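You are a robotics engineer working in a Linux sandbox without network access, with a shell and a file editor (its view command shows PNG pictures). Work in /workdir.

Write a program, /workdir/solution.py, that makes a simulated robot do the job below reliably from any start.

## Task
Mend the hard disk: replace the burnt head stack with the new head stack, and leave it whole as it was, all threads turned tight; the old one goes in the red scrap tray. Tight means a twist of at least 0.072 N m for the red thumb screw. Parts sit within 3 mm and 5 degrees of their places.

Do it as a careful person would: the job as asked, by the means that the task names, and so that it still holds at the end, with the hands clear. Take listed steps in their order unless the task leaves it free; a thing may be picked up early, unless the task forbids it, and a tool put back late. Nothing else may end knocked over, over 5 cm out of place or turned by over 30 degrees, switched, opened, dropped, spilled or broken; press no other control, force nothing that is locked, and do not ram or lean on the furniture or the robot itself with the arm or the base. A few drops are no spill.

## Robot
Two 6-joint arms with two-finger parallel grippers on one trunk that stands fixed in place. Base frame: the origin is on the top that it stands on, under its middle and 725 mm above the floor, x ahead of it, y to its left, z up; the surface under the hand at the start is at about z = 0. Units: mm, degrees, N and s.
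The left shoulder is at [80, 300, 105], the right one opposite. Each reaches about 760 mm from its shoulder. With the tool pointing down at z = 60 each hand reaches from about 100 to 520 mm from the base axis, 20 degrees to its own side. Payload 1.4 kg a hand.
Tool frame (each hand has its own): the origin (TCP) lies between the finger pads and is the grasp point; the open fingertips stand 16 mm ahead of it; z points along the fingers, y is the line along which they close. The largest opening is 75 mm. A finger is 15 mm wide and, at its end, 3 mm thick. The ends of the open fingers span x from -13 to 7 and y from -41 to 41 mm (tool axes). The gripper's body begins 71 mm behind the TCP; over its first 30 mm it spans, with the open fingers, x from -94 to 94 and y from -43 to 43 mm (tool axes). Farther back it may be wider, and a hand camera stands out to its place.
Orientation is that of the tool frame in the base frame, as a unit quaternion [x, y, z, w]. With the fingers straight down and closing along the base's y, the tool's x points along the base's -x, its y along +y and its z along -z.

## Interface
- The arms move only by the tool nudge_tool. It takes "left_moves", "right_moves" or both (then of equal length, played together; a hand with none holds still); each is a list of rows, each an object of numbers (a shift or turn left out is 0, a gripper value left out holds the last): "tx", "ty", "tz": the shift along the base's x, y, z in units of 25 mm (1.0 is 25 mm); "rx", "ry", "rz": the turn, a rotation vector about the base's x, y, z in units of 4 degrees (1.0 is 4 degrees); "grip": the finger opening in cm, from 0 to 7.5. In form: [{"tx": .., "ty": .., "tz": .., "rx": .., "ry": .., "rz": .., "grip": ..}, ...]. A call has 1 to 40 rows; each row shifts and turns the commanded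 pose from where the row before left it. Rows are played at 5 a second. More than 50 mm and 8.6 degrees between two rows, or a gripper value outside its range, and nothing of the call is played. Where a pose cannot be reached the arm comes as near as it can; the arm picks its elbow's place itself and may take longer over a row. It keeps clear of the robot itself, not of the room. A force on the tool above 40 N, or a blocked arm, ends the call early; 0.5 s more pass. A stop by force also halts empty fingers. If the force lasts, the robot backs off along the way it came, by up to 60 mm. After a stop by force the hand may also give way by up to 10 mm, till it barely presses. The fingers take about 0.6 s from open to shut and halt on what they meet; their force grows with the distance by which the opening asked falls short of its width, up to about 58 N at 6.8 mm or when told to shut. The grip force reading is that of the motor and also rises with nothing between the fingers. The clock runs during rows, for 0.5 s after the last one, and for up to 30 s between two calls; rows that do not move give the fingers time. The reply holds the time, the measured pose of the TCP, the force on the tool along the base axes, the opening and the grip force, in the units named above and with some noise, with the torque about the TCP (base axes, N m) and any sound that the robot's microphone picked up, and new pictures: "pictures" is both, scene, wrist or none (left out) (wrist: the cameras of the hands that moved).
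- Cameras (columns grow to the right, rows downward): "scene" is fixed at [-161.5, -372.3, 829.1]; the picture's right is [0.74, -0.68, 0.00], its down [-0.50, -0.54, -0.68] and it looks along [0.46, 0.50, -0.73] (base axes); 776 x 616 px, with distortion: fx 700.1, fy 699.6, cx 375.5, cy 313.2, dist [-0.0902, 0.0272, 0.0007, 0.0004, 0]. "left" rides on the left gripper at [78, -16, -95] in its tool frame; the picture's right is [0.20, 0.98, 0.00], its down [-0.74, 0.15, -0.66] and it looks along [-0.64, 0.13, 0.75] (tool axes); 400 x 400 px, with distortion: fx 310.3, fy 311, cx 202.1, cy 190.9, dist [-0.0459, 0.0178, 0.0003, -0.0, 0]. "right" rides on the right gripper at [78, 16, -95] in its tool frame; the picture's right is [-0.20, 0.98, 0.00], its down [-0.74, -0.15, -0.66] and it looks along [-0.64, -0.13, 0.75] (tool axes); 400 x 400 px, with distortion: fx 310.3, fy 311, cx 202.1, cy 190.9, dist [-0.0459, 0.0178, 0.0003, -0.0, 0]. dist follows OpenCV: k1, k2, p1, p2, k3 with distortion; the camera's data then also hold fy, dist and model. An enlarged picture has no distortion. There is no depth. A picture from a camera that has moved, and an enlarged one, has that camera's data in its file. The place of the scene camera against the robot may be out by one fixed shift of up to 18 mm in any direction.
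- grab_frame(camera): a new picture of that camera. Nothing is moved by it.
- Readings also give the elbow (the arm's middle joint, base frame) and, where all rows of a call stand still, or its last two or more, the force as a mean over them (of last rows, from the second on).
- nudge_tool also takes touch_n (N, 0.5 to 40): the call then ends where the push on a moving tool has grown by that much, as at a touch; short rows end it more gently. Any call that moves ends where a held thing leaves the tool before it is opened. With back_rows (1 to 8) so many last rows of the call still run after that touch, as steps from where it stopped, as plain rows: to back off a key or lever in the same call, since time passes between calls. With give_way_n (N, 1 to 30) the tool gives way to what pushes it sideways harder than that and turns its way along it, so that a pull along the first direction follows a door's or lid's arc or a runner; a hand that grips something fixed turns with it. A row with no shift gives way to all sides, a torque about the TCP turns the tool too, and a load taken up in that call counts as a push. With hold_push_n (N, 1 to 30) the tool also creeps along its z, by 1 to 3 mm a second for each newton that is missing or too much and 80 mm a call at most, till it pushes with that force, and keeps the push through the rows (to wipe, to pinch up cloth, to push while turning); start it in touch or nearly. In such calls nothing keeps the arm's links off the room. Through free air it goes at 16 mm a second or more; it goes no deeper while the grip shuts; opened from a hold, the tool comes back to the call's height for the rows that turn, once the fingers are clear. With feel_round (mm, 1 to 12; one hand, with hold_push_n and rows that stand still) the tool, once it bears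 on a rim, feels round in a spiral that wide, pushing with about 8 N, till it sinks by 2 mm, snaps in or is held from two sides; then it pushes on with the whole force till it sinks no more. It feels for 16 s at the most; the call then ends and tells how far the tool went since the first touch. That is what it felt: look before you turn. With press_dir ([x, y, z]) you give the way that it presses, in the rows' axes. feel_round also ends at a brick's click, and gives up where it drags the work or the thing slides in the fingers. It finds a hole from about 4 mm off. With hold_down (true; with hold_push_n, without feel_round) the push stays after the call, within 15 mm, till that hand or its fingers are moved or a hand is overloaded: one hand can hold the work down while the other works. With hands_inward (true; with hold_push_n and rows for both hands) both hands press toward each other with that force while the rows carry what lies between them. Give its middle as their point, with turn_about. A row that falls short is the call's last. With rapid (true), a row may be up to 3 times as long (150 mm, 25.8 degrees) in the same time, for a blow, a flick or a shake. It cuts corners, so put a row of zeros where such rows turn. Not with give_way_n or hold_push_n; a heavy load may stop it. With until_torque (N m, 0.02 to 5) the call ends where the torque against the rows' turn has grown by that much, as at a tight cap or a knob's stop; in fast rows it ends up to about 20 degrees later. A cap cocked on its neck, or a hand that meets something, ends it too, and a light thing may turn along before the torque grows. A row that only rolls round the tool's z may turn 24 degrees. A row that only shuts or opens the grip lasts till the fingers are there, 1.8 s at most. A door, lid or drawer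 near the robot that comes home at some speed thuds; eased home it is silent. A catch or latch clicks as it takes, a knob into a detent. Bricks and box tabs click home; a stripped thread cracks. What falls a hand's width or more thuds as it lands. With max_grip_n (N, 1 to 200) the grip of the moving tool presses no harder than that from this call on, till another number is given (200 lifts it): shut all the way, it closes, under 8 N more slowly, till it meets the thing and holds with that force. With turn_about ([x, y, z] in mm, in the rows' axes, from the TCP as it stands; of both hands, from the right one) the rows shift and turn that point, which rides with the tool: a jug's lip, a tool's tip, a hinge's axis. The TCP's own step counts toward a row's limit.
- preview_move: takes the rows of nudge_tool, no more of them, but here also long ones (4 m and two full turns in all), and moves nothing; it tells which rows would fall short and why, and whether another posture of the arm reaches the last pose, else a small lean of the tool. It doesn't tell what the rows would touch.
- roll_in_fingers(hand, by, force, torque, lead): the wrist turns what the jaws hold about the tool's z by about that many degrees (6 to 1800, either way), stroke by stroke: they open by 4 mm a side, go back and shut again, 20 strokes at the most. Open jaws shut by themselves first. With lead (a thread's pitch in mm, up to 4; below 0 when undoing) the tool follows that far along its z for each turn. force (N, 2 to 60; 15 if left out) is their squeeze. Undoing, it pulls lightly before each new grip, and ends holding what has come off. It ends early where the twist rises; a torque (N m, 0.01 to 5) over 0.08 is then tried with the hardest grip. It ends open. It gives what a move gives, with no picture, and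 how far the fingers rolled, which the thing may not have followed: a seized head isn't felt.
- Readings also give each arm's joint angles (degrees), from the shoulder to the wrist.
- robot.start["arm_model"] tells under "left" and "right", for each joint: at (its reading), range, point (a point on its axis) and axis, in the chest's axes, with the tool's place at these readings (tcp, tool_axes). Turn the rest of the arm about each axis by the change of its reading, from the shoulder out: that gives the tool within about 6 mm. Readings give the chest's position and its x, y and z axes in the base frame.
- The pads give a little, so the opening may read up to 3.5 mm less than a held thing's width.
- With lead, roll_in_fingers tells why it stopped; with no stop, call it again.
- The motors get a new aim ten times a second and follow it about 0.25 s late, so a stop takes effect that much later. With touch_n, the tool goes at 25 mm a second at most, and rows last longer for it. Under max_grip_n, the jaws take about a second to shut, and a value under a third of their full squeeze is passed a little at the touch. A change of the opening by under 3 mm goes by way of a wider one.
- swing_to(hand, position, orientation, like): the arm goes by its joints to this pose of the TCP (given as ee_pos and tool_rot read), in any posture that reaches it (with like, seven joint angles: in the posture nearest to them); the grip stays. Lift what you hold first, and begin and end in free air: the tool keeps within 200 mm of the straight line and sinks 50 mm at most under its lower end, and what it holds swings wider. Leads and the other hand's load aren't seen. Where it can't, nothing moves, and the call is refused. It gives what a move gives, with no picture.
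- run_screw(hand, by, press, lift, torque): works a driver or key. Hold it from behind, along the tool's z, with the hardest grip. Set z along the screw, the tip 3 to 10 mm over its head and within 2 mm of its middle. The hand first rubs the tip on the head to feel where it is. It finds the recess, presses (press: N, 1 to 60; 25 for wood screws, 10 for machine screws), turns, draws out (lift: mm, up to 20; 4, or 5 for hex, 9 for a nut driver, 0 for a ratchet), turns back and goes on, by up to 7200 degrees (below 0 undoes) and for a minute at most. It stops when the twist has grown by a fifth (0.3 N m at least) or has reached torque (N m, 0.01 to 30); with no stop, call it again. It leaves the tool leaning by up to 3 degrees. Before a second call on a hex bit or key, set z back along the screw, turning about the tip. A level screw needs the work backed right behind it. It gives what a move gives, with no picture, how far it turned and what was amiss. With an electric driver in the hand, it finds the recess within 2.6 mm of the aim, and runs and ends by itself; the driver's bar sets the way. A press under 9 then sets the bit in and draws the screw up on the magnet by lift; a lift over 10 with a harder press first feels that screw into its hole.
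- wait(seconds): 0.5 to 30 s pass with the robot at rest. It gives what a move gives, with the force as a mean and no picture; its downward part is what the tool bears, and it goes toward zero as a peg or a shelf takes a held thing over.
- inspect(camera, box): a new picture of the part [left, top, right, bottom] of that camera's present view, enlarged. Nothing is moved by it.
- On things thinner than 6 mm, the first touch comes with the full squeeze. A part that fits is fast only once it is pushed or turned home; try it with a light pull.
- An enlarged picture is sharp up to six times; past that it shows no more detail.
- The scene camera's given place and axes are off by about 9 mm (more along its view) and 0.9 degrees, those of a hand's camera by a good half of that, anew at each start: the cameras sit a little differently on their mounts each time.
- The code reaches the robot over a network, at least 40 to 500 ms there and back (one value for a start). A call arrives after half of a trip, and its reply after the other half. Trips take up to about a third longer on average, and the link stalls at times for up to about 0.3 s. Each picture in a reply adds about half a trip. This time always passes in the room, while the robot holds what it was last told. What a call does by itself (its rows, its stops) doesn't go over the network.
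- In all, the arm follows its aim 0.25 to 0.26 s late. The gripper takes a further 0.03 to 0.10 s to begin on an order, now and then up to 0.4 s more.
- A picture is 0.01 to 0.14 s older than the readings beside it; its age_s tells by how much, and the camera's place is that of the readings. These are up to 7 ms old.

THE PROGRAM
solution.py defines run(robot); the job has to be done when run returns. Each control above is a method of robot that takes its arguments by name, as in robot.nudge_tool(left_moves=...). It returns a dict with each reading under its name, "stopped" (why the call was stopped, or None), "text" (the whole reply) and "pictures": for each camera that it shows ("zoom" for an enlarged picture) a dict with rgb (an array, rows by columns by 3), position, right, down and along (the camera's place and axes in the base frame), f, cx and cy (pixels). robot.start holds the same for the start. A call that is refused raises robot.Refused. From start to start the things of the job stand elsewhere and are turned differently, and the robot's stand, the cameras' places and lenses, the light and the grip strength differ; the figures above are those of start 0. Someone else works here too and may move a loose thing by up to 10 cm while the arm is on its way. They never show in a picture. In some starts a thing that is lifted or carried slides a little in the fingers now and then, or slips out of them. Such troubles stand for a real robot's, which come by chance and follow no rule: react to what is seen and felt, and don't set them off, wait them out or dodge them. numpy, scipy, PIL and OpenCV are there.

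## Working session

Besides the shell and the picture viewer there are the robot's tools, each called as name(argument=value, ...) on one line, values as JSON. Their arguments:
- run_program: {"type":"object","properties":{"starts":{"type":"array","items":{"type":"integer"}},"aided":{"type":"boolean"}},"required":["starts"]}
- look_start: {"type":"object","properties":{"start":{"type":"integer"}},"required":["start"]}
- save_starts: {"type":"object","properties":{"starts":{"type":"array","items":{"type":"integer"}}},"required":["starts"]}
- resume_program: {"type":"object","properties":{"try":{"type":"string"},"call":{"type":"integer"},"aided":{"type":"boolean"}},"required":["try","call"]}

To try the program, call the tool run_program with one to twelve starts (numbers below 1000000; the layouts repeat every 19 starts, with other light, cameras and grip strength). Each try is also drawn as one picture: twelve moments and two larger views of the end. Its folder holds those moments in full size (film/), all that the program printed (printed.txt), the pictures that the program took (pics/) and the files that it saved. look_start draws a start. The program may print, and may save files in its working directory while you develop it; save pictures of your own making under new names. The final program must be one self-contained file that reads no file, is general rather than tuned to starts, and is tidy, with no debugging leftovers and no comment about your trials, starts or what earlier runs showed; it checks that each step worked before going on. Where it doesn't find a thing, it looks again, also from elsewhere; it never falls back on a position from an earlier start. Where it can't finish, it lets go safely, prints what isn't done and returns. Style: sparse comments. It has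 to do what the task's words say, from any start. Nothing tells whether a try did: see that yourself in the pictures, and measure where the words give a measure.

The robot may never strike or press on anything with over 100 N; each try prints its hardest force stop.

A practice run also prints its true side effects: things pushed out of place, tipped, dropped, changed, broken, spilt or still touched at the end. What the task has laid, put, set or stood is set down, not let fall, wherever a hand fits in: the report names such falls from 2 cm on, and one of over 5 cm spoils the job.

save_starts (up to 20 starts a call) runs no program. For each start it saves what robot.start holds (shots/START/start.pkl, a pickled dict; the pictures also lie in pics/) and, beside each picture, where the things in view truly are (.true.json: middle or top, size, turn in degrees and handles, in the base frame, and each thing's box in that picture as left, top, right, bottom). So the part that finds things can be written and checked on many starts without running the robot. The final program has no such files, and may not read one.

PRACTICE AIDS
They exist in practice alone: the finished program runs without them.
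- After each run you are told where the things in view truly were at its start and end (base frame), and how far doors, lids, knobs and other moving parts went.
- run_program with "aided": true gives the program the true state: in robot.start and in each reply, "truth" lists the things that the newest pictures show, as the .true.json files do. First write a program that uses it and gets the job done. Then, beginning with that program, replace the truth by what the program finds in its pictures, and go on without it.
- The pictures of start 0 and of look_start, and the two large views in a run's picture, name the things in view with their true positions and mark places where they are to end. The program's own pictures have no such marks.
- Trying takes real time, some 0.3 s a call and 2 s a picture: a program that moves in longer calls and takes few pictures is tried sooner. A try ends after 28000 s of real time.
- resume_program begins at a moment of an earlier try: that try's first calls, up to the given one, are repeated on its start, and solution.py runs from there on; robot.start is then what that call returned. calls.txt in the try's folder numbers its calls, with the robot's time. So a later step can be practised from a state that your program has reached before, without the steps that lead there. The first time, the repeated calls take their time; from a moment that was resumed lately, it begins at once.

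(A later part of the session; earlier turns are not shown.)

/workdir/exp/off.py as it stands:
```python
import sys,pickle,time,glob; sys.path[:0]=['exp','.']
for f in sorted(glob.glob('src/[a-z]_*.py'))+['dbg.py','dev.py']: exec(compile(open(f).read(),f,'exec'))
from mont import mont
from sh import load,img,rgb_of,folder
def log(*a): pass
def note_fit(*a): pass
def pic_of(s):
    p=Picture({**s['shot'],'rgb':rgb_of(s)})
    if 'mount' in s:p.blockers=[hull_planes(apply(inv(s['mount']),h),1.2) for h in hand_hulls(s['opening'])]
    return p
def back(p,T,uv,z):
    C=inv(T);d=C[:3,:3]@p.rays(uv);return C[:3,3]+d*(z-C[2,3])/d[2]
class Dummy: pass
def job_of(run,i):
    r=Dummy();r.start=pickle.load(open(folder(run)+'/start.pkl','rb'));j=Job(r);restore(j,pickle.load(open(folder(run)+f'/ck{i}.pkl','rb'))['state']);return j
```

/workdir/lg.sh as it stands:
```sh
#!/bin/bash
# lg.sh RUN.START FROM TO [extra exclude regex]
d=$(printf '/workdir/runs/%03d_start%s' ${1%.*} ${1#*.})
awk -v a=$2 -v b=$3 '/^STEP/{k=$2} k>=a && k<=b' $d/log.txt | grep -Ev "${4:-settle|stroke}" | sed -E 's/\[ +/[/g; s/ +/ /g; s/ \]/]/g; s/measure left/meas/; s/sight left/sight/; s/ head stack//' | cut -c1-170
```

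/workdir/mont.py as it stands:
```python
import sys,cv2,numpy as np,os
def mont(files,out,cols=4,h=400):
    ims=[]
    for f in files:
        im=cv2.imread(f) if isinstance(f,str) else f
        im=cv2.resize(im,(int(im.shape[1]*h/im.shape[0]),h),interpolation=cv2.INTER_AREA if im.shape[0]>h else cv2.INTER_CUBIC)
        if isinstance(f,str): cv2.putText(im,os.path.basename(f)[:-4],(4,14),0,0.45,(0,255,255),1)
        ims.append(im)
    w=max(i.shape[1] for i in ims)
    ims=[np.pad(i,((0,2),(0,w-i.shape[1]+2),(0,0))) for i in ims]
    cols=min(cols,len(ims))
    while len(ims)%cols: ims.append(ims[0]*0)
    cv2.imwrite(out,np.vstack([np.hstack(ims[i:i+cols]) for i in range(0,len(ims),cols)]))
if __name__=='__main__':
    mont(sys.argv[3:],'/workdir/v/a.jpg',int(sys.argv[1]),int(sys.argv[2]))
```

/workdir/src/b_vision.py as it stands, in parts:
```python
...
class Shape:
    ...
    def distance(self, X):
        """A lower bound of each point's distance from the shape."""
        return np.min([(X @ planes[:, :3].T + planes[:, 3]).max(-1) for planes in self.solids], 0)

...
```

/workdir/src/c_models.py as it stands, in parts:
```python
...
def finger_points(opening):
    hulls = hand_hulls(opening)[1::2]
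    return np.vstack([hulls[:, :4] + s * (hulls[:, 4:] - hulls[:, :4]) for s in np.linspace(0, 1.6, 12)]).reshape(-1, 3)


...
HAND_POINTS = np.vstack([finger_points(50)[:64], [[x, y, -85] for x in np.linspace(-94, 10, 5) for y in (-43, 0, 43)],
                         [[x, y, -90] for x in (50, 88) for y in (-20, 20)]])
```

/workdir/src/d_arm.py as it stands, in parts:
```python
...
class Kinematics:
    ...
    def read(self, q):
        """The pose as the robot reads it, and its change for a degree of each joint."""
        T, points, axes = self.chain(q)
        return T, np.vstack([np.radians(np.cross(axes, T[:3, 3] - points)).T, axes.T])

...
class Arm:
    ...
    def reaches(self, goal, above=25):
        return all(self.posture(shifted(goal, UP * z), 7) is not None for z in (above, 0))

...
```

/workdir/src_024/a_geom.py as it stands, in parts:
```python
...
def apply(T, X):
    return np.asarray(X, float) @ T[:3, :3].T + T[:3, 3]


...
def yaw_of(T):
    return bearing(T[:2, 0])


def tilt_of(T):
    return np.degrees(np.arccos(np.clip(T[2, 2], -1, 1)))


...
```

```bash
cd /workdir && cat src/c_models.py src/d_arm.py
```

```text
# ---------------------------------------------------------------- the shapes of the things

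TIP = 15.8
PAD = np.array([0, 0, 10.0])  # the point between the fingers that takes a thing's grip point
POSTS = [(-66, 43.5), (66, -43.5), (-66, -43.5), (66, 43.5)]
HOLDER_HOLES = [-48, -16, 16, 48]
COVER_SEAT = flat_pose(0, 0, 13.5)
STACK_SEAT = flat_pose(-40, -8, 15, 69)
MAGNET_SEAT = STACK_SEAT @ flat_pose(-20, 0, 3)
PARKED = flat_pose(0, 0.2, 0, 0.55)  # a head stack on its pivot, with the heads in the ramp
SCREW_HOME, THREAD, PITCH = 23.0, 3.02, 0.5


def fingers(opening, kind):
    shape = Shape()
    for k in (-1, 1):
        end = rect(-5.8, 5.8, *sorted(k * (opening / 2 + np.array([0, 2.9]))))
        knee = rect(-29.1, 5.8, *sorted(k * (opening / 2 + np.array([0.5, 7.7]))))
        shape.prism("finger", knee, -11, TIP, kind, step=1, foot=0, top=end)
    return shape


def hand_hulls(opening):
    hulls = [[[x, y, z] for z in (-68, -100) for x in (-94, 20) for y in (-44, 44)]]
    for k in (-1, 1):
        rings = [[[x, k * (opening / 2 + y), z] for x in xs for y in (0, thick)]
                 for xs, thick, z in (((-5.8, 5.8), 2.9, TIP), ((-29.1, 5.8), 7.7, -11), ((-82, 7), 34, -71))]
        hulls += [rings[0] + rings[1], rings[1] + rings[2]]
    return np.array(hulls, float)


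def finger_points(opening):
    hulls = hand_hulls(opening)[1::2]
    return np.vstack([hulls[:, :4] + s * (hulls[:, 4:] - hulls[:, :4]) for s in np.linspace(0, 1.6, 12)]).reshape(-1, 3)


def cradle():
    shape = Shape().prism("cradle", rect(-78.9, 78.9, -56.15, 56.15), 0, 11.1, BLUE, step=3)
    shape.prism("tab", rect(-11, 11, -69, 69), 0, 3)
    for y in (-63.4, 63.4):
        shape.prism("bolt", circle(2.95, 0, y, 12), 3.8, 3.8, LIGHT)
    return shape


def cover():
    shape = Shape().prism("cover", rect(-73.3, 73.3, -50.6, 50.6), -0.3, 17.3, -GREEN, step=2.5, foot=LIGHT, side=0)
    shape.prism("label", rect(-62.06, -24.56, -33.06, 33.06), 17.3, 17.3, LIGHT)
    shape.prism("stripe", rect(-24.56, -18.06, -33.06, 33.06), 17.3, 17.3, RED)
    for x, y in POSTS:
        shape.prism("hole", circle(2.4, x, y, 12), 17.4, 17.4, -LIGHT)
    shape.prism("knob", circle(9), 19.1, 34.4, GREEN, foot=0)
    return shape.prism("flange", circle(12.95), 17.3, 19.1, GREEN)


def body():
    shape = Shape().prism("rim", rect(-73.3, 73.3, -50.6, 50.6), 5, 13.2)
    for x, y in POSTS:
        shape.prism("post", circle(4.5, x, y), 14, 25.5, side=ANY).prism("post", circle(3.66, x, y, 16), 28.5, 28.5, ANY)
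        shape.prism("post", circle(1.76, x, y, 12), 28.5, 28.5, -LIGHT)
    shape.prism("floor", rect(-69.45, 69.45, -47, 47), 13.9, 13.9, LIGHT, step=4)
    shape.prism("socket", rect(-66.3, -53.7, 8.2, 31.8, 1), 13.9, 19.2, -LIGHT)
    shape.prism("socket", rect(-64.55, -55.45, 11.9, 28.1), 19.2, 19.2, -BLUE, step=1.5)
    shape.prism("platter", circle(47.5, 21, 0, 96), 18, 23.8, ANY, ANY, step=4, foot=0, side=0)
    shape.prism("spindle", circle(16, 21), 25.2, 25.2, ANY)
    bay = Shape().prism("washer", circle(6.97), -0.07, -0.07, ANY)
    bay.prism("pivot", circle(2.05, n=24), 0, 9, side=ANY, step=1.5).prism("pivot", circle(1.27, n=12), 10.84, 10.84, ANY)
    bay.prism("yoke", rect(-27.9, -12.1, -20.9, 20.9, 4.75), -1, 2.67, ANY, foot=0, side=0)
    for k in (-1, 1):
        bay.prism("ramp", rect(45.1, 52, 4 * k - 1.45, 4 * k + 1.45), -1.1, 11.1, -BLUE, step=1.5)
        bay.prism("pin", circle(1.57, -20, 16.6 * k, 24), 3, 6.5, side=ANY, step=1)
    return shape.plus(bay, STACK_SEAT)


def stack(wire):
    """The origin is the foot of its bore, and x points to the heads."""
    shape = Shape().prism("hub", circle(7.53), 0, 12.75, ANY, ANY)
    shape.prism("bore", circle(2.14, n=16), 12.75, 12.75, -LIGHT)
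    shape.prism("arms", wedge(5, 4.91, 51.82, 0.93), 2.28, 10.75, ANY, side=0, step=2)
    shape.prism("coil", wedge(-26.59, 10.36, -6, 4.69), 6.94, 7.61, ANY, side=0, step=2)
    shape.prism("wire", wedge(-24.91, 8.16, -10.15, 4.03), 7.61, 7.61, wire, step=1.3)
    return shape.prism("wire", wedge(-21.56, 3.96, -14.21, 1.72), 7.61, 7.61, -wire, step=1.3)


def magnet():
    shape = Shape().prism("plate", rect(-7.85, 7.85, -20.8, 20.8, 4.75), 6.08, 10.36, ANY, step=1.5)
    for y in (-16.55, 16.55):
        shape.prism("dot", circle(1.44, 0, y, 16), 10.6, 10.6, -LIGHT)
        shape.prism("boss", circle(3.88, 0, y, 24), -0.1, 6.08, foot=ANY, side=ANY, step=1.5)
    return shape


def screw():
    """The origin is its tip."""
    shape = Shape().prism("head", circle(7.32, n=64), 11.35, 21, RED, ANY, side=0, top=circle(7.12, n=64))
    shape.prism("head", circle(7.12, n=64), 21, 21.6, RED, ANY, foot=0, side=0, top=circle(6.46, n=64))
    shape.prism("collar", circle(4.8), 8, 11.35, foot=RED)
    return shape.prism("shaft", circle(1.5), 0.35, 8, foot=ANY, side=ANY, step=0.8)


def holder():
    shape = Shape().prism("bar", rect(-64, 64, -13, 13, 3), 0, 11.8, LIGHT, LIGHT, step=3, foot=0, side=0)
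    for x in HOLDER_HOLES:
        shape.prism("hole", circle(2.1, x, 0, 16), 12, 12, -LIGHT)
    return shape


def stand():
    shape = Shape().prism("plate", rect(-70, 70, -25, 25, 4), 0, 6, LIGHT, LIGHT, step=3, foot=0, side=0)
    for x in (-40, 40):
        shape.prism("collar", circle(6.5, x, n=12), 6, 12).prism("peg", circle(2, x, n=8), 12, 23)
    return shape


def tray():
    return Shape().prism("tray", rect(-64, 64, -49, 49, 5), 0, 24, RED, step=3, foot=-GREEN, side=0, top=rect(-65, 65, -50, 50, 5))


# The robot's own posts as x, y, radius and height, with the room that the arms leave round them.
TRUNK = np.array([[0, 0, 44, 2000], [0, 0, 70, 110], [60, 300, 90, 190], [60, -300, 90, 190]], float)
HAND_POINTS = np.vstack([finger_points(50)[:64], [[x, y, -85] for x in np.linspace(-94, 10, 5) for y in (-43, 0, 43)],
                         [[x, y, -90] for x in (50, 88) for y in (-20, 20)]])


# ---------------------------------------------------------------- arms

JOINTS = [0, 1, 3, 4, 5, 6]
SHOULDER, ROLL, FINE = 1, 5, [1, 3, 4, 5]
FRICTION = np.array([0.55, 1.3, 0.95, 0.75, 0.85, 0.8])  # degrees by which a joint trails its aim
LAG = np.array([0, 0, 0, 0.45, 0.45, 0.45])  # rows by which the wrist trails the big joints
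PACE = np.array([5, 4, 6, 8, 8, 16])  # degrees a row
TRAVEL = 84.0
STIFFNESS = np.radians([80, 80, 80, 10, 10, 10]) * 1000  # N mm per degree


class Failure(Exception):
    pass


def require(condition, trouble):
    if not condition:
        raise Failure(trouble)


def eased(rows):
    """Shares of a way, one a row, with a gentle start and end."""
    count = int(rows) + 1
    return np.r_[[0.4][:count - 1], np.arange(1, count), count - 0.3, count] / count


class Kinematics:
    """The arm's chain, with a Kalman filter on how the true tool pose differs from the readings."""

    OFFSET, SAG, SLACK, BASE, TIP, LOCAL = (slice(6 * i, 6 * i + 6) for i in range(6))
    LOCAL_COV = spread(0.5, 0.5, 0.5, 0.15, 0.15, 0.15)

    def __init__(self, model, chest):
        self.q0 = np.array(model["at"])[JOINTS]
        self.points = apply(chest, np.array(model["point"])[JOINTS])
        self.axes = unit(np.array(model["axis"])[JOINTS]) @ chest[:3, :3].T
        self.low, self.high = np.array(model["range"])[JOINTS].T
        self.home = chest @ pose(model["tcp"], Rotation.from_matrix(np.array(model["tool_axes"]).T).as_matrix())
        self.x = np.r_[np.zeros(6), 0, 0.2, 0, 0.8, 0.6, 0, -0.12, -0.04, 0, -0.05, -0.05, -0.05, np.zeros(18)]
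        self.cov = spread(1, 1, 1, 2, 2, 3, 0, 0.3, 0.4, 1, 1, 0, *[0.04] * 6,
                          10, 10, 4, 1, 1, 1.5, 1, 1, 1, 0.4, 0.4, 0.4, *np.sqrt(np.diag(self.LOCAL_COV)))
        self.slack = np.zeros(6)

    def chain(self, q):
        T, points, axes = np.eye(4), [], []
        for p, a, turn in zip(self.points, self.axes, q - self.q0):
            points.append(T[:3, :3] @ p + T[:3, 3])
            axes.append(T[:3, :3] @ a)
            R = rotm(a * turn)
            T = T @ pose(p - R @ p, R)
        return T @ self.home, np.array(points), np.array(axes)

    def read(self, q):
        """The pose as the robot reads it, and its change for a degree of each joint."""
        T, points, axes = self.chain(q)
        return T, np.vstack([np.radians(np.cross(axes, T[:3, 3] - points)).T, axes.T])

    def errors(self, q):
        T, J = self.read(q)
        load = -(np.degrees(J[2]) + np.cross(J[3:].T, T[:3, :3] @ [-40, 0, -110])[:, 2]) / 100
        return self.x[self.OFFSET] + self.x[self.SAG] * load + self.x[self.SLACK] * self.slack, load

    def true(self, q):
        T, J = self.read(q + self.errors(q)[0])
        return twist_pose(self.x[self.BASE]) @ T @ twist_pose(self.x[self.TIP] + self.x[self.LOCAL]), J

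    def solve(self, goal, q, chain=None):
        for _ in range(30):
            T, J = (chain or self.true)(q)
            miss = np.r_[goal[:3, 3] - T[:3, 3], rotv(goal @ inv(T))]
            step = np.linalg.lstsq(J, miss, rcond=1e-4)[0]
            q = q + step * min(1, 25 / (abs(step).max() + 1e-9))
            if abs(miss).max() < 0.1:
                return q
        return None

    def allows(self, q, margin=2.0):
        return q is not None and (q > self.low + margin).all() and (q < self.high - margin).all()

    def travel(self, dq):
        self.slack = np.clip(self.slack + np.sign(dq) * (abs(dq) - 0.03).clip(0) / 0.12, -1, 1)
        keep = np.exp(-norm(dq) / 40)
        self.x[self.LOCAL] *= keep
        self.cov[self.LOCAL] *= keep
        self.cov[:, self.LOCAL] *= keep
        self.cov[self.LOCAL, self.LOCAL] += (1 - keep ** 2) * self.LOCAL_COV

    def sensitivity(self, q):
        """The tool's twist, in its own frame, for each of the filter's numbers."""
        T, J = self.true(q)
        J = np.vstack([T[:3, :3].T @ J[:3], T[:3, :3].T @ J[3:]])
        return np.hstack([J, J * self.errors(q)[1], J * self.slack, adjoint(inv(T)), np.eye(6), np.eye(6)])

    def learn(self, q, seen, place, noise):
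        """A thing known to be at `place` was seen at `seen` in the tool's frame."""
        before = self.x.copy()
        self.cov[self.LOCAL, self.LOCAL] += 0.1 * self.LOCAL_COV
        for _ in range(3):
            H = adjoint(inv(seen)) @ self.sensitivity(q)
            miss = pose_twist(inv(self.true(q)[0] @ seen) @ place)
            gain = self.cov @ H.T @ np.linalg.inv(H @ self.cov @ H.T + noise)
            self.x = before + gain @ (miss + H @ (self.x - before))
        self.cov = self.cov - gain @ H @ self.cov
        self.cov = (self.cov + self.cov.T) / 2


class Arm:
    """Steers one arm by its joints, aiming past each joint's friction."""

    def __init__(self, robot, side):
        start = robot.start
        self.robot, self.side = robot, side
        self.kin = Kinematics(start["arm_model"][side], pose(start["chest position"], np.array(start["chest axes"]).T))
        self.q = self.aim = self.rest = self.kin.q0
        self.lead, self.played = np.array([-FRICTION, FRICTION]), 0
        self.take(start)
        self.foot = self.kin.points[0]
        self.outward = np.eye(6)[0] * np.sign(self.foot[1] * self.kin.axes[0, 2])

    @property
    def tool(self):
        return self.kin.true(self.q)[0]

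    def take(self, reply, via=()):
        self.reply, self.opening = reply, reply[self.side + "_opening"]
        q = np.array(reply[self.side + "_joint angles"])[JOINTS]
        T, J = self.kin.read(q)
        J = J[:3]
        q += J.T @ np.linalg.solve(J @ J.T + 9 * np.eye(3), reply[self.side + "_ee_pos"] - T[:3, 3])
        for step in np.diff([self.q, *via, q], axis=0):
            self.kin.travel(step)
        self.q = q

    def play(self, aims, via=(), **options):
        """Each aim is a set of joint angles, or a number for the fingers' opening."""
        rows, aim, last = [], self.aim, self.kin.read(self.aim)[0]
        for item in aims:
            if np.ndim(item) == 0:
                rows.append({"grip": float(item) / 10})
                continue
            aim, T = item, self.kin.read(item)[0]
            step = np.r_[(T[:3, 3] - last[:3, 3]) / 25, rotv(T @ inv(last)) / 4]
            length = max(norm(step[:3]) / 1.95, norm(step[3:]) / 2.1)
            if length > 1:
                options["rapid"] = True
            parts = int(length / 3) + 1
            rows += [dict(zip(("tx", "ty", "tz", "rx", "ry", "rz"), (step / parts).round(6).tolist()))] * parts
            last = T
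        try:
            self.take(self.robot.nudge_tool(**{self.side + "_moves": rows}, **options), via)
        except self.robot.Refused as refusal:
            raise Failure(f"a move was refused: {refusal}")
        self.aim, self.played = aim, self.played + len(rows) + 5
        if self.reply["stopped"] or "out of reach" in self.reply["text"]:
            reason, self.aim = self.reply["stopped"] or "the arm fell short", self.q
            self.restate_aim()
            raise Failure(reason)

    def restate_aim(self, after=0):
        """Rows are relative, so their small errors add up. This gives the robot the aim as a whole pose."""
        if self.played > after:
            T, self.played = self.kin.read(self.aim)[0], 0
            with contextlib.suppress(self.robot.Refused):
                self.take(self.robot.swing_to(hand=self.side, position=T[:3, 3].tolist(), like=np.insert(self.aim, 2, 0).tolist(),
                                              orientation=Rotation.from_matrix(T[:3, :3]).as_quat().tolist()))

    def leads(self, q):
        lead = self.lead.copy()
        lead[:, SHOULDER] *= norm((self.kin.read(q)[0][:3, 3] - self.foot)[:2]) / 320
        return lead

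    def leading(self, path, q, lean):
        """Aims that pull the joints along a path, and the pull that is left at its end."""
        aims = []
        for step, to in zip(np.diff([q, *path], axis=0), path):
            lean = np.where(abs(step) > 0.02, np.where(step > 0, *self.leads(to)[::-1]), lean)
            aims.append(to + lean + LAG * step)
        return aims, lean

    def follow(self, path, adapt=0.25):
        """Runs through joint angles, one set a row, and leaves each joint at rest within its friction."""
        self.restate_aim(100)
        start, end = self.q, path[-1]
        aims, lean = self.leading(path, start, self.aim - start)
        aims += [end + lean] * 2 + [end + self.leads(end).mean(0)]
        for i in range(0, len(aims), 36):
            self.play(aims[i:i + 36], path[:-2][i:i + 34])
        moved = np.flatnonzero(abs(end - [start, *path][-3:][0]) > 0.02)
        way = (lean[moved] > 0).astype(int)
        self.lead[way, moved] += adapt * (end - self.q)[moved].clip(-0.4, 0.4)
        self.lead = np.sign(self.lead) * abs(self.lead).clip(0.2 * FRICTION, 2.2 * FRICTION)

    def trace(self, poses, q=None):
        path = [self.q if q is None else q]
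        for T in poses:
            path.append(self.kin.solve(T, path[-1]))
            if not self.kin.allows(path[-1], 0):
                raise Failure("a pose is out of reach")
        return path[1:]

    def line(self, goal, speed=12.0):
        start = self.tool
        shift, spin = goal[:3, 3] - start[:3, 3], rotv(goal @ inv(start))
        shares = eased(max(norm(shift) / speed, norm(spin) / 12))
        return self.trace([pose(start[:3, 3] + s * shift, rotm(s * spin) @ start[:3, :3]) for s in shares])

    def move(self, goal, speed=12.0, adapt=0.25):
        self.follow(self.line(goal, speed), adapt)

    def near_trunk(self, q, posts=TRUNK):
        T, joints, _ = self.kin.chain(q)
        forearm = np.linspace(joints[2], joints[3], 10)
        points = np.vstack([apply(T, HAND_POINTS), forearm - 25 * unit(forearm * [1, 1, 0])])[:, None]
        return ((norm(points[..., :2] - posts[:, :2], axis=2) < posts[:, 2]) & (points[..., 2] < posts[:, 3])).any()

    def posture(self, goal, margin=3.0):
        """The joint angles for a pose, or None."""
        turn = np.sign(self.kin.axes[[0, ROLL], 2])
        out = bearing(goal[:3, 3] - self.foot)
        roll = wrap(bearing(-goal[:3, 0]) - out)
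        if abs(roll) > 140 or norm(apply(goal, [-44, 0, -240])[:2] - self.foot[:2]) > 540:
            return None
        q = self.kin.solve(goal, np.array([turn[0] * out, 20, 95, 65, 90, turn[1] * roll]))
        return q if self.kin.allows(q, margin) and not self.near_trunk(q) else None

    def reaches(self, goal, above=25):
        return all(self.posture(shifted(goal, UP * z), 7) is not None for z in (above, 0))

    def cleared(self, q, height):
        """Those joint angles, raised to that height, unfolded from the arm's foot and swung off the trunk."""
        for _ in range(90):
            T, J = self.kin.true(q)
            if T[2, 3] < height - 0.05:
                q = q + np.eye(6)[SHOULDER] * (height - T[2, 3]) / J[2, SHOULDER]
            elif self.near_trunk(q, TRUNK[2:]):
                q = q + [0, 0.3, -1, 0.7, 0, 0]
            elif self.near_trunk(q, TRUNK[:2]):
                q = q + self.outward
            else:
                break
        return q

    def travel(self, goal, height=TRAVEL):
        """Up, over by the joints no lower than that height, and down. The goal is a pose or joint angles."""
        end = goal if goal.ndim == 1 else self.posture(goal)
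        if end is None:
            raise Failure("a pose is out of reach")
        stops, path = [self.q, self.cleared(self.q, height), self.cleared(end, height), end], []
        for i, (a, b) in enumerate(zip(stops, stops[1:])):
            if i == 1 or abs(b - a).max() > 0.02:
                leg = [a + s * (b - a) for s in eased((abs(b - a) / PACE).max())]
                path += [self.cleared(q, height) for q in leg] if i == 1 else leg
        self.follow(path)

    def go(self, goal, height=TRAVEL):
        """Straight if it is near, else over the top."""
        way = pose_twist(inv(self.tool) @ goal)
        if norm((goal - self.tool)[:2, 3]) < 20 and norm(way[3:]) < 25:
            self.move(goal, 8)
        else:
            self.travel(goal, height)

    def rise(self, by, speed=4.0):
        self.move(shifted(self.tool, UP * by), speed, 0)

    def choose_rest(self, eye, rank):
        """Of the postures that are out of the way, takes one that hides little of the table from that eye."""
        def hiding(q):
            T, joints, _ = self.kin.chain(q)
            arm = np.vstack([*np.linspace(joints[:-1], joints[1:], 8), apply(T, HAND_POINTS)])
            return (norm(np.cross(rays[:, None], arm - eye), axis=2).min(1) < 45).sum()

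        rays = unit([[270, 70, 0] + r * heading(a) - eye for r in range(30, 240, 40) for a in range(0, 360, 15)])
        self.rest = sorted((self.kin.q0 + angle * self.outward for angle in (45, 70, 20, 100)), key=hiding)[rank % 4]
        log("rest", self.side, [int(hiding(self.kin.q0 + a * self.outward)) for a in (0, 20, 45, 70, 100)])  # dev

    def park(self):
        if abs(self.rest - self.q).max() > 5:
            self.travel(self.rest, 100)

    def hover(self, goal, by):
        """Goes that far above the goal, to where the shoulder alone leads down to it."""
        self.move(self.kin.true(self.cleared(self.trace([goal])[0], goal[2, 3] + by))[0], 6)

    def fine_step(self, goal, point):
        """The turn of shoulder and wrist alone that takes a point of the tool and its heading to the goal."""
        T, J = self.kin.true(self.q)
        lever = T[:3, :3] @ point
        J = np.vstack([J[:3] + np.radians(np.cross(J[3:].T, lever)).T, J[5]])
        step = np.zeros(6)
        step[FINE] = np.linalg.solve(J[:, FINE], [*(apply(goal, point) - apply(T, point)), rotv(goal @ inv(T))[2]])
        return step, J

    def settle(self, goal, point, within, turn=2.0, height=None):
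        """Trims the wrist till the shoulder alone would bring the point home; with `height`, does that too."""
        for _ in range(7):
            step, J = self.fine_step(goal, point)
            off = abs(step) * norm(J[:3], axis=0) > [0, height or np.inf, 0, within, within, np.inf]
            off[ROLL] = abs(step[ROLL]) > turn
            if not off[ROLL]:
                step[FINE[:3]] += np.linalg.solve(J[:3, FINE[:3]], J[:3, ROLL] * step[ROLL])
                off[3:5] = abs(step[3:5]) * norm(J[:3, 3:5], axis=0) > within
            log("   settle", step * norm(J[:3], axis=0), step[ROLL])  # dev
            if not off.any():
                break
            self.follow([self.q + step * off], 0.6)

    def dip(self, by, point):
        """Lowers a point of the tool by the shoulder alone, which leaves the other joints as they were trimmed."""
        J = self.fine_step(self.tool, point)[1]
        self.follow([self.q - np.eye(6)[SHOULDER] * s * by / J[2, SHOULDER] for s in eased(max(2, abs(by) / 2))], 0)

    def sink(self, by, point):
        """Lowers a point of the tool by at least that much, unless it is held up. Tells whether it got there."""
        level = apply(self.tool, point)[2]
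        goal = level - by
        while level > goal:
            before, step = level, np.clip(level - goal + 2, 4, 7.5)
            self.dip(step, point)
            level = apply(self.tool, point)[2]
            if before - level < 0.35 * step:
                break
        return level <= goal

    def strain(self, force, point):
        """How far each aim must lie past its joint for a point of the tool to bear on a thing with that force."""
        T, J = self.kin.true(self.q)
        return (np.degrees(J[:3].T) + np.cross(J[3:].T, T[:3, :3] @ point)) @ force / STIFFNESS

    def ease_to(self, aim, rows=5):
        self.play([self.aim + s * (aim - self.aim) for s in eased(rows)])

    def heard(self, sound):
        return any(line.startswith("heard") and sound in line for line in self.reply["text"].splitlines())

    def grip(self, width, force=None):
        self.play([width], **({} if force is None else {"max_grip_n": force}))
```

```bash
cd /workdir && cat > exp/t_mag.py <<'E'
exec(open('exp/off.py').read())
for run in ['29.2018','29.3045','29.4056','29.1007']:
    j=job_of(run,11);t=j.magnet;h=j.left
    print(run,t.T[:3,3],yaw_of(t.T),tilt_of(t.T),'disk',j.disk.T[:3,3],yaw_of(j.disk.T))
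    others=[o for o in j.things if o is not t and o.T is not None and not o.host and o.distance(t.middle)<130]
    for g in t.moving[:4]:
        tool=t.T@g
        points=apply(tool,np.vstack([finger_points(t.opening),finger_points(t.widths[1]),HAND_POINTS[64:]]))
        print(' ',points[:,2].min(),[(o.name,round(o.distance(points),1)) for o in others],h.reaches(tool))
E
python3 exp/t_mag.py; ./lg.sh 29.2018 11 11
```

```text
29.2018 [179.77  60.39   0.34] 68.54744517449562 0.3199734513926787 disk [307.76  64.82   0.  ] -0.35845633172433033
  2.649610546944814 [('disk', np.float64(17.4)), ('screw holder', np.float64(82.2)), ('stand', np.float64(36.9)), ('cover', np.float64(51.2))] True
  4.390903013421751 [('disk', np.float64(21.1)), ('screw holder', np.float64(100.5)), ('stand', np.float64(87.6)), ('cover', np.float64(31.4))] True
  4.390903013421751 [('disk', np.float64(14.8)), ('screw holder', np.float64(93.1)), ('stand', np.float64(70.6)), ('cover', np.float64(64.9))] False
  3.3466301742852878 [('disk', np.float64(19.5)), ('screw holder', np.float64(90.3)), ('stand', np.float64(67.1)), ('cover', np.float64(39.6))] True
29.3045 [195.6   45.82  -0.02] 68.78995068150086 0.2684336531177321 disk [310.23  51.55   0.  ] -0.29643810590861097
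  2.3116231316079023 [('disk', np.float64(6.7)), ('screw holder', np.float64(68.7)), ('stand', np.float64(36.3)), ('cover', np.float64(51.4))] True
  4.056656075409226 [('disk', np.float64(9.7)), ('screw holder', np.float64(97.1)), ('stand', np.float64(87.0)), ('cover', np.float64(30.4))] True
  4.056656075409226 [('disk', np.float64(6.6)), ('screw holder', np.float64(81.4)), ('stand', np.float64(69.0)), ('cover', np.float64(65.2))] False
  3.0083315684244667 [('disk', np.float64(9.0)), ('screw holder', np.float64(78.9)), ('stand', np.float64(66.5)), ('cover', np.float64(38.6))] True
29.4056 [196.56  30.08   0.28] 69.80129348908491 0.27348199943079166 disk [311.54  38.86   0.  ] 0.7065296211640233
  2.6343348451926722 [('disk', np.float64(7.1)), ('screw holder', np.float64(69.3)), ('stand', np.float64(38.8)), ('cover', np.float64(66.1))] True
  4.373127602141045 [('disk', np.float64(10.2)), ('screw holder', np.float64(97.6)), ('stand', np.float64(89.5)), ('cover', np.float64(69.4))] True
  4.373127602141045 [('disk', np.float64(7.0)), ('screw holder', np.float64(82.9)), ('stand', np.float64(69.3)), ('cover', np.float64(79.8))] False
  3.331568586757893 [('disk', np.float64(9.3)), ('screw holder', np.float64(78.8)), ('stand', np.float64(68.9)), ('cover', np.float64(68.8))] True
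29.1007 [133.66  -0.27  -0.12] 69.17068910663404 0.24361879059190686 disk [259.51  -4.     0.  ] 0.33481395280333864
  2.239530564602962 [('disk', np.float64(15.3)), ('screw holder', np.float64(79.2)), ('stand', np.float64(36.8)), ('cover', np.float64(66.5))] True
  3.983080818956701 [('disk', np.float64(19.0)), ('screw holder', np.float64(96.4)), ('stand', np.float64(87.1)), ('cover', np.float64(45.4))] True
  3.983080818956701 [('disk', np.float64(14.2)), ('screw holder', np.float64(85.3)), ('stand', np.float64(60.7)), ('cover', np.float64(80.2))] False
  2.936365531977387 [('disk', np.float64(17.4)), ('screw holder', np.float64(85.2)), ('stand', np.float64(66.8)), ('cover', np.float64(53.4))] True
STEP 11 fit the magnet calls 405 clock None #129
 meas magnet 0.85 93 [-2.18 -4.94 -6.01 -5.95 9.72 1.22] #130
ways 0 [] #130
FAIL fit the magnet no hand can move the magnet to a free spot #131
 meas magnet 0.86 95 [-0.09 0.02 0.27 -0.09 0.06 -0.02] #132
ways 0 [] #132
FAIL fit the magnet no hand can move the magnet to a free spot #133
 meas magnet 0.86 95 [-0.35 0.02 -0.52 -0.43 0.12 -0.04] #134
ways 0 [] #134
FAIL fit the magnet no hand can move the magnet to a free spot #135
END clock None cpu 39.76 #135
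```

```bash
cd /workdir && for s in 3045 4056 6058 8011 9018 1007 5012 7067 10004; do ./lg.sh 29.$s 11 11 | sed -n 2,4p; done; python3 sh.py 3 400 29.2018 130 132 134; cat src/b_vision.py
```

```text
 meas magnet 0.94 101 [-2.08 -4.74 -6.88 -9.85 6.94 1.74] #130
ways 0 [] #130
FAIL fit the magnet no hand can move the magnet to a free spot #131
 meas magnet 0.93 100 [-3.42 -4.46 -7.68 -10.81 6.42 2.] #133
ways 0 [] #133
FAIL fit the magnet no hand can move the magnet to a free spot #134
 meas magnet 0.88 93 [-3.1 -4.52 -7.59 -10.44 8.33 2.] #121
ways 0 [] #121
FAIL fit the magnet no hand can move the magnet to a free spot #122
 meas magnet 0.93 100 [-3.82 -5.53 -6.25 -10.03 11.18 2.05] #130
ways 0 [] #130
FAIL fit the magnet no hand can move the magnet to a free spot #131
 meas magnet 0.89 101 [0.48 -0.48 0.76 0.09 -0.41 0.09] #128
 meas magnet 0.43 57 [-18.52 2.48 11.69 -2.67 5.04 2.58] #129
FAIL fit the magnet the magnet is not seen where it was #129
 meas magnet 0.92 105 [0.66 -0.89 0.89 0.24 -0.56 0.17] #128
 meas magnet 0.94 124 [-1.18 1.28 0.38 -0.07 -0.11 0.01] #129
 meas magnet 0.97 132 [1.25 -1.23 -0.01 0.12 -0.12 0.23] #130
 meas magnet 0.92 106 [0.67 -0.1 0.7 0.15 -0.53 0.01] #130
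 meas magnet 0.97 132 [-1.48 1.29 0.18 0.09 -0.14 0.1] #131
 meas magnet 0.94 131 [0.25 -0.57 -0.01 0.05 -0.07 -0.06] #132
 meas magnet 0.88 99 [1.48 -1.87 -3.21 -3.05 -4.03 0.23] #120
 meas magnet 0.97 130 [-2.04 2.38 0.73 -0.06 -0.06 0.25] #121
 meas magnet 0.99 136 [0.35 -0.04 -0.17 0.08 -0.07 0.14] #122
 meas magnet 0.93 106 [0.68 -0.58 0.75 0.06 -0.33 0.08] #128
 meas magnet 0.99 134 [-0.83 0.24 -0.05 -0.02 -0.11 0.14] #129
 meas magnet 0.96 135 [-0.29 0.01 -0. 0.07 -0.05 -0.22] #130
# ---------------------------------------------------------------- fitting shapes to pictures

# What grows across an edge toward its inside; a minus sign means that it falls.
RED, GREEN, BLUE, LIGHT, ANY = 1, 2, 3, 4, 5


class Picture:
    """An undistorted picture with its colour features, scaled so that 1 is a clear step."""

    def __init__(self, shot):
        self.rgb = np.ascontiguousarray(shot["rgb"]).astype(np.uint8)
        self.f, self.centre = shot["f"], np.array([shot["cx"], shot["cy"]]) - 0.5
        axes = np.array([shot["right"], shot["down"], shot["along"]]).T
        self.given = pose(shot["position"], Rotation.from_matrix(axes).as_matrix())
        self.size = np.array(self.rgb.shape[1::-1])
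        self.blockers = []
        self.smooth = cv2.GaussianBlur(self.rgb.astype(np.float32), (0, 0), 0.8)
        r, g, b = cv2.split(self.smooth)
        total = r + g + b + 24
        light = np.log(total) / 0.25
        self.features = np.stack([np.maximum((r - g) / total / 0.1, 0.4), (g - np.maximum(r, b)) / total / 0.05,
                                  (b - g) / total / 0.1, light, light])

    def project(self, P):
        return P[..., :2] / np.maximum(P[..., 2:], 1) * self.f + self.centre

    def rays(self, uv):
        d = (np.asarray(uv, float) - self.centre) / self.f
        return np.concatenate([d, np.ones_like(d[..., :1])], -1)

    def holds(self, uv, margin=0):
        return ((uv >= margin) & (uv <= self.size - 1 - margin)).all(-1)

    def feature(self, kind, uv):
        u = np.clip(np.rint(uv[..., 0]).astype(np.int32), 0, self.size[0] - 1)
        v = np.clip(np.rint(uv[..., 1]).astype(np.int32), 0, self.size[1] - 1)
        return self.features[abs(kind) - 1, v, u]

    def contrast(self, kind, uv, reach):
        step = self.feature(kind, uv - reach) - self.feature(kind, uv + reach)
        return np.clip(np.where(kind == ANY, abs(step), np.sign(kind) * step), -0.3, 1)


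def hull_planes(points, grow=0.0):
    planes = np.unique(ConvexHull(points).equations.round(4), axis=0)
    planes[:, 3] -= grow
    return planes


def hidden(X, eye, solids):
    """Which points have a convex solid between them and the eye."""
    out = np.zeros(len(X), bool)
    for planes in solids:
        start = X @ planes[:, :3].T + planes[:, 3]
        slope = planes[:, :3] @ eye + planes[:, 3] - start
        t = -start / np.where(abs(slope) < 1e-9, 1e-9, slope)
        out |= np.where(slope < 0, t, 0).max(1).clip(0) < np.where(slope < 0, 1, t).min(1).clip(None, 1)
    return out


class Shape:
    """A thing built of upright convex prisms, kept as points along their edges."""

    def __init__(self):
        self.rows = np.zeros((0, 15))
        self.solids, self.corners, self.names = [], [], []

    def prism(self, name, outline, z0, z1, rim=0, crease=0, step=2.5, foot=None, side=None, top=None):
        """rim, foot and side tell the outline's kind of edge there, crease that of the top's near edges."""
        foot, side = (rim if k is None else k for k in (foot, side))
        part, rows = len(self.names), []
        low = np.c_[outline, np.full(len(outline), z0)]
        high = np.c_[outline if top is None else top, np.full(len(outline), z1)]
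        rise = unit(high - low) if z1 > z0 else np.tile(UP, (len(low), 1))
        out = unit(np.cross(np.roll(low, -1, 0) - low, rise))
        loops = [(high, UP, out, rim, crease), (low, -UP, out, foot, 0)] if z1 > z0 else [(high, UP, 0.02 * out - UP, rim, 0)]
        for loop, cap, sides, kind, inner in loops:
            for p, d, n in zip(loop, np.roll(loop, -1, 0) - loop, sides):
                count = max(1, round(norm(d) / step))
                rows += [[*(p + (k + 0.5) / count * d), *unit(d), *cap, *n, kind, inner, part] for k in range(count)]
        count = round((z1 - z0) / step * 1.5)
        for i, (p, d) in enumerate(zip(low, high - low)):
            rows += [[*(p + (k + 0.5) / count * d), *rise[i], *out[i - 1], *out[i], side, 0, part] for k in range(count)]
        rows = np.array(rows)
        self.rows = np.vstack([self.rows, rows[(rows[:, 12:14] != 0).any(1)]])
        self.names.append(name)
        if z1 > z0:
            every = max(1, len(low) // 16)
            self.corners.append(np.vstack([low[::every], high[::every]]))
            self.solids.append(hull_planes(self.corners[-1], -0.12))
        return self

    def plus(self, other, T=np.eye(4), edges=True):
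        both, rows = Shape(), other.rows.copy() if edges else other.rows[:0].copy()
        rows[:, :12] = (rows[:, :12].reshape(-1, 3) @ T[:3, :3].T).reshape(-1, 12)
        rows[:, :3] += T[:3, 3]
        rows[:, 14] += len(self.names)
        both.rows, both.names = np.vstack([self.rows, rows]), self.names + other.names
        both.solids = self.solids + other.solids_at(T)
        both.corners = self.corners + [apply(T, c) for c in other.corners]
        return both

    def only(self, *names):
        some = Shape().plus(self)
        some.rows = some.rows[[self.names[int(part)] in names for part in some.rows[:, 14]]]
        return some

    @property
    def middle(self):
        return (self.rows[:, :3].min(0) + self.rows[:, :3].max(0)) / 2

    @property
    def radius(self):
        return norm(self.rows[:, :3] - self.middle, axis=1).max()

    def distance(self, X):
        """A lower bound of each point's distance from the shape."""
        return np.min([(X @ planes[:, :3].T + planes[:, 3]).max(-1) for planes in self.solids], 0)

    def solids_at(self, T):
        return [planes @ inv(T) for planes in self.solids]

    def edges(self, pic, T, anywhere=False):
        """The edge points in view: row, pixel, outward normal, kind, pixel shift for a twist."""
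        eye, rows = inv(T)[:3, 3], self.rows
        sight = unit(eye - rows[:, :3])
        first, second = (sight * rows[:, 6:9]).sum(1), (sight * rows[:, 9:12]).sum(1)
        both = (first > 0) & (second > 0)
        kind = np.where(both, rows[:, 13], np.where((first > 0) | (second > 0), rows[:, 12], 0)).astype(int)
        P = apply(T, rows[:, :3])
        keep = np.flatnonzero((kind != 0) & (P[:, 2] > 20))
        if not anywhere:
            keep = keep[pic.holds(pic.project(P[keep]), 4)]
            keep = keep[~hidden(P[keep], np.zeros(3), pic.blockers)]
        keep = keep[~hidden(rows[keep, :3], eye, self.solids)]
        rows, P, R = rows[keep], P[keep], T[:3, :3]
        flow = np.zeros((len(P), 2, 3))
        flow[:, 0, 0] = flow[:, 1, 1] = 1
        flow[:, :, 2] = -P[:, :2] / P[:, 2:]
        flow = (flow * (pic.f / P[:, 2, None, None])) @ R
        facing = np.where(first[keep, None] > 0, rows[:, 6:9], rows[:, 9:12])
        other = rows[:, 6:9] + rows[:, 9:12] - facing
        outward = other - facing * (other * facing).sum(1, keepdims=True)
        normal = unit(np.einsum("nij,nj->ni", flow, rows[:, 3:6])[:, ::-1] * [1, -1])
        normal *= np.sign(np.einsum("ni,nij,nj->n", normal, flow, outward))[:, None]
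        flow = np.concatenate([flow, np.radians(np.cross(rows[:, None, :3], flow))], 2)
        return keep, pic.project(P), normal, kind[keep], flow


def find_edges(pic, uv, normal, kind, reach):
    """Offset along each normal of the best edge of its kind, and how clear that edge is."""
    s = np.arange(-reach - 2, reach + 3, dtype=np.float32)
    line = (uv[:, None] + normal[:, None] * s[:, None]).astype(np.float32)
    aside = (normal[:, None, ::-1] * [1.5, -1.5]).astype(np.float32)
    colour = sum(cv2.remap(pic.smooth, line + k * aside, None, cv2.INTER_LINEAR,
                           borderMode=cv2.BORDER_REPLICATE) for k in (-1, 0, 1)) / 3
    slope = norm(colour[:, 2:] - colour[:, :-2], axis=2)
    low, mid, high = slope[:, :-2], slope[:, 1:-1], slope[:, 2:]
    sharp = mid / (norm(colour[:, 2:-2], axis=2) + 30)
    fits = pic.contrast(kind[:, None], line[:, 2:-2], normal[:, None] * 2.5).clip(0)
    score = np.where(kind[:, None] == ANY, 1, fits) * sharp / (sharp + 0.08) * ((mid >= low) & (mid > high))
    i = np.arange(len(uv))
    k = (score * (1 - 0.4 * (s[2:-2] / reach) ** 2)).argmax(1)
    bend = np.maximum(2 * mid[i, k] - low[i, k] - high[i, k], 1e-6)
    return s[2:-2][k] + np.clip((high[i, k] - low[i, k]) / bend / 2, -0.5, 0.5), score[i, k]


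def search(pic, shape, T, cov, tries=1200):
    """Coarse random search for the pose whose outline stands out best."""
    _, uv, normal, kind, flow = shape.edges(pic, T)
    rng = np.random.default_rng(0)
    if len(uv) < 8:
        return T
    pick = rng.permutation(len(uv))[:160]
    uv, normal, flow = (a[pick].astype(np.float32) for a in (uv, normal, flow))
    best, root = np.zeros((1, 6)), np.linalg.cholesky(cov + 1e-9 * np.eye(6))
    blur = np.median(norm(flow @ root, axis=(1, 2)))
    while blur > 1.5:
        x = best[rng.integers(len(best), size=tries)] + rng.normal(size=(tries, 6)) @ root.T
        x[:len(best)] = best
        at = uv + (x.astype(np.float32) @ flow.reshape(-1, 6).T).reshape(tries, -1, 2)
        reach = rng.uniform(2, 2.5 + blur / 3, (len(uv), 1)).astype(np.float32)
        score = (pic.contrast(kind[pick], at, normal * reach) * pic.holds(at)).mean(1)
        best = x[np.argsort(-score)[:10]]
        root, blur, tries = root * 0.55, blur * 0.55, max(400, tries * 2 // 3)
    return T @ twist_pose(best[0])


def plan_view(pic, camera, grid, blur):
    """The picture's features at a grid of points, and which of them it shows."""
    P = apply(inv(camera), grid)
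    uv, sigma = pic.project(P).astype(np.float32), blur * pic.f / max(np.median(P[..., 2]), 100)
    maps = [cv2.remap(cv2.GaussianBlur(f, (0, 0), sigma), uv, None, cv2.INTER_LINEAR, borderMode=cv2.BORDER_REPLICATE)
            for f in pic.features]
    return maps, pic.holds(uv)


def sweep(pic, camera, shape, centre, half, rest=np.eye(4), count=3):
    """The places within a square where the shape's outline stands out best, each with its score."""
    cell, middle = max(0.8, shape.radius / 28), apply(rest, shape.middle)
    origin, n, pad = np.r_[centre[:2], middle[2]], int(half / cell), 45
    steps = np.arange(-n - pad, n + pad + 1) * cell
    maps, shown = plan_view(pic, camera, origin + np.stack(np.meshgrid(steps, steps, 0, indexing="ij"), -1)[:, :, 0], 0.4 * cell)

    @functools.cache
    def response(kind, way):
        dx, dy, _ = 1.2 * heading(22.5 * way)
        inner, outer = (cv2.warpAffine(maps[abs(kind) - 1], np.array([[1, 0, k * dy], [0, 1, k * dx]]), shown.shape,
                                       borderMode=cv2.BORDER_REPLICATE) for k in (1, -1))
        step = abs(inner - outer) if kind == ANY else (inner - outer) * (1 if kind > 0 else -1)
        return step.clip(-0.3, 1) * shown

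    def cells(uv):
        rays = pic.rays(uv) @ camera[:3, :3].T
        return (camera[:3, 3] - origin + rays * (origin[2] - camera[2, 3]) / rays[:, 2:])[:, :2] / cell

    def placed(i, j, yaw):
        return flat_pose(*(origin[:2] + np.array([i, j]) * cell), middle[2], yaw) @ pose(-middle) @ rest

    yaws, size, found = np.arange(0, 360, 5), 2 * n + 1, []
    scores = np.zeros((len(yaws), size, size), np.float32)
    for score, yaw in zip(scores, yaws):
        _, uv, normal, kind, _ = shape.edges(pic, inv(camera) @ placed(0, 0, yaw), anywhere=True)
        at = cells(uv)
        ways = np.rint(bearing((cells(uv + normal[:, ::-1] * [-1, 1]) - at).T) / 22.5 + 4).astype(int) % 16
        at = (np.rint(at).astype(int) + pad).clip(0, 2 * pad)
        some = range(0, len(uv), max(1, len(uv) // 120))
        for k in some:
            score += response(int(kind[k]), int(ways[k]))[at[k, 0]:, at[k, 1]:][:size, :size]
        score /= max(len(some), 1)
    best = scores.max(0)
    for _ in range(count):
        i, j = np.unravel_index(best.argmax(), best.shape)
        found.append((best[i, j], placed(i - n, j - n, yaws[scores[:, i, j].argmax()])))
        best[max(0, i - 8):i + 9, max(0, j - 8):j + 9] = -1
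    return found


class Fit:
    """The pose of a shape in a camera's frame, from pictures taken at one place."""

    def __init__(self, pics, shape, T, cov, coarse=True, tries=1200):
        guess, prior = T, np.linalg.inv(cov + 1e-9 * np.eye(6))
        if coarse:
            T = search(pics[0], shape, T, cov, tries)
        self.shape, self.info, self.share, self.count, self.matches = shape, np.zeros((6, 6)), 0.0, 0, []
        for reach in (7, 4, 3):
            self.matches = []
            for pic in pics:
                keep, uv, normal, kind, flow = shape.edges(pic, T)
                if len(keep):
                    offset, score = find_edges(pic, uv, normal, kind, reach)
                    self.matches.append((keep, offset, score, np.einsum("ni,nij->nj", normal, flow), uv, normal, pic))
            if not self.matches:
                break
            keep, offset, score, J = (np.concatenate([m[i] for m in self.matches]) for i in range(4))
            x, away = np.zeros(6), pose_twist(inv(guess) @ T)
            for width in np.geomspace(reach, max(0.6, reach / 6), 6):
                miss = offset - J @ x
                weight = np.where(score > 0.15, score, 0) / (1 + (miss / width) ** 2) ** 2
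                self.info = (J.T * weight) @ J
                x = np.linalg.solve(self.info + prior, (J.T * weight) @ offset - prior @ away)
            T = T @ twist_pose(x)
            good = (score > 0.2) & (abs(offset - J @ x) < 1.5)
            self.share, self.count = good.mean(), good.sum()
        self.T, self.cov = T, np.linalg.inv(self.info + prior)
        self.quality = self.share * min(1, self.count / 40)
```

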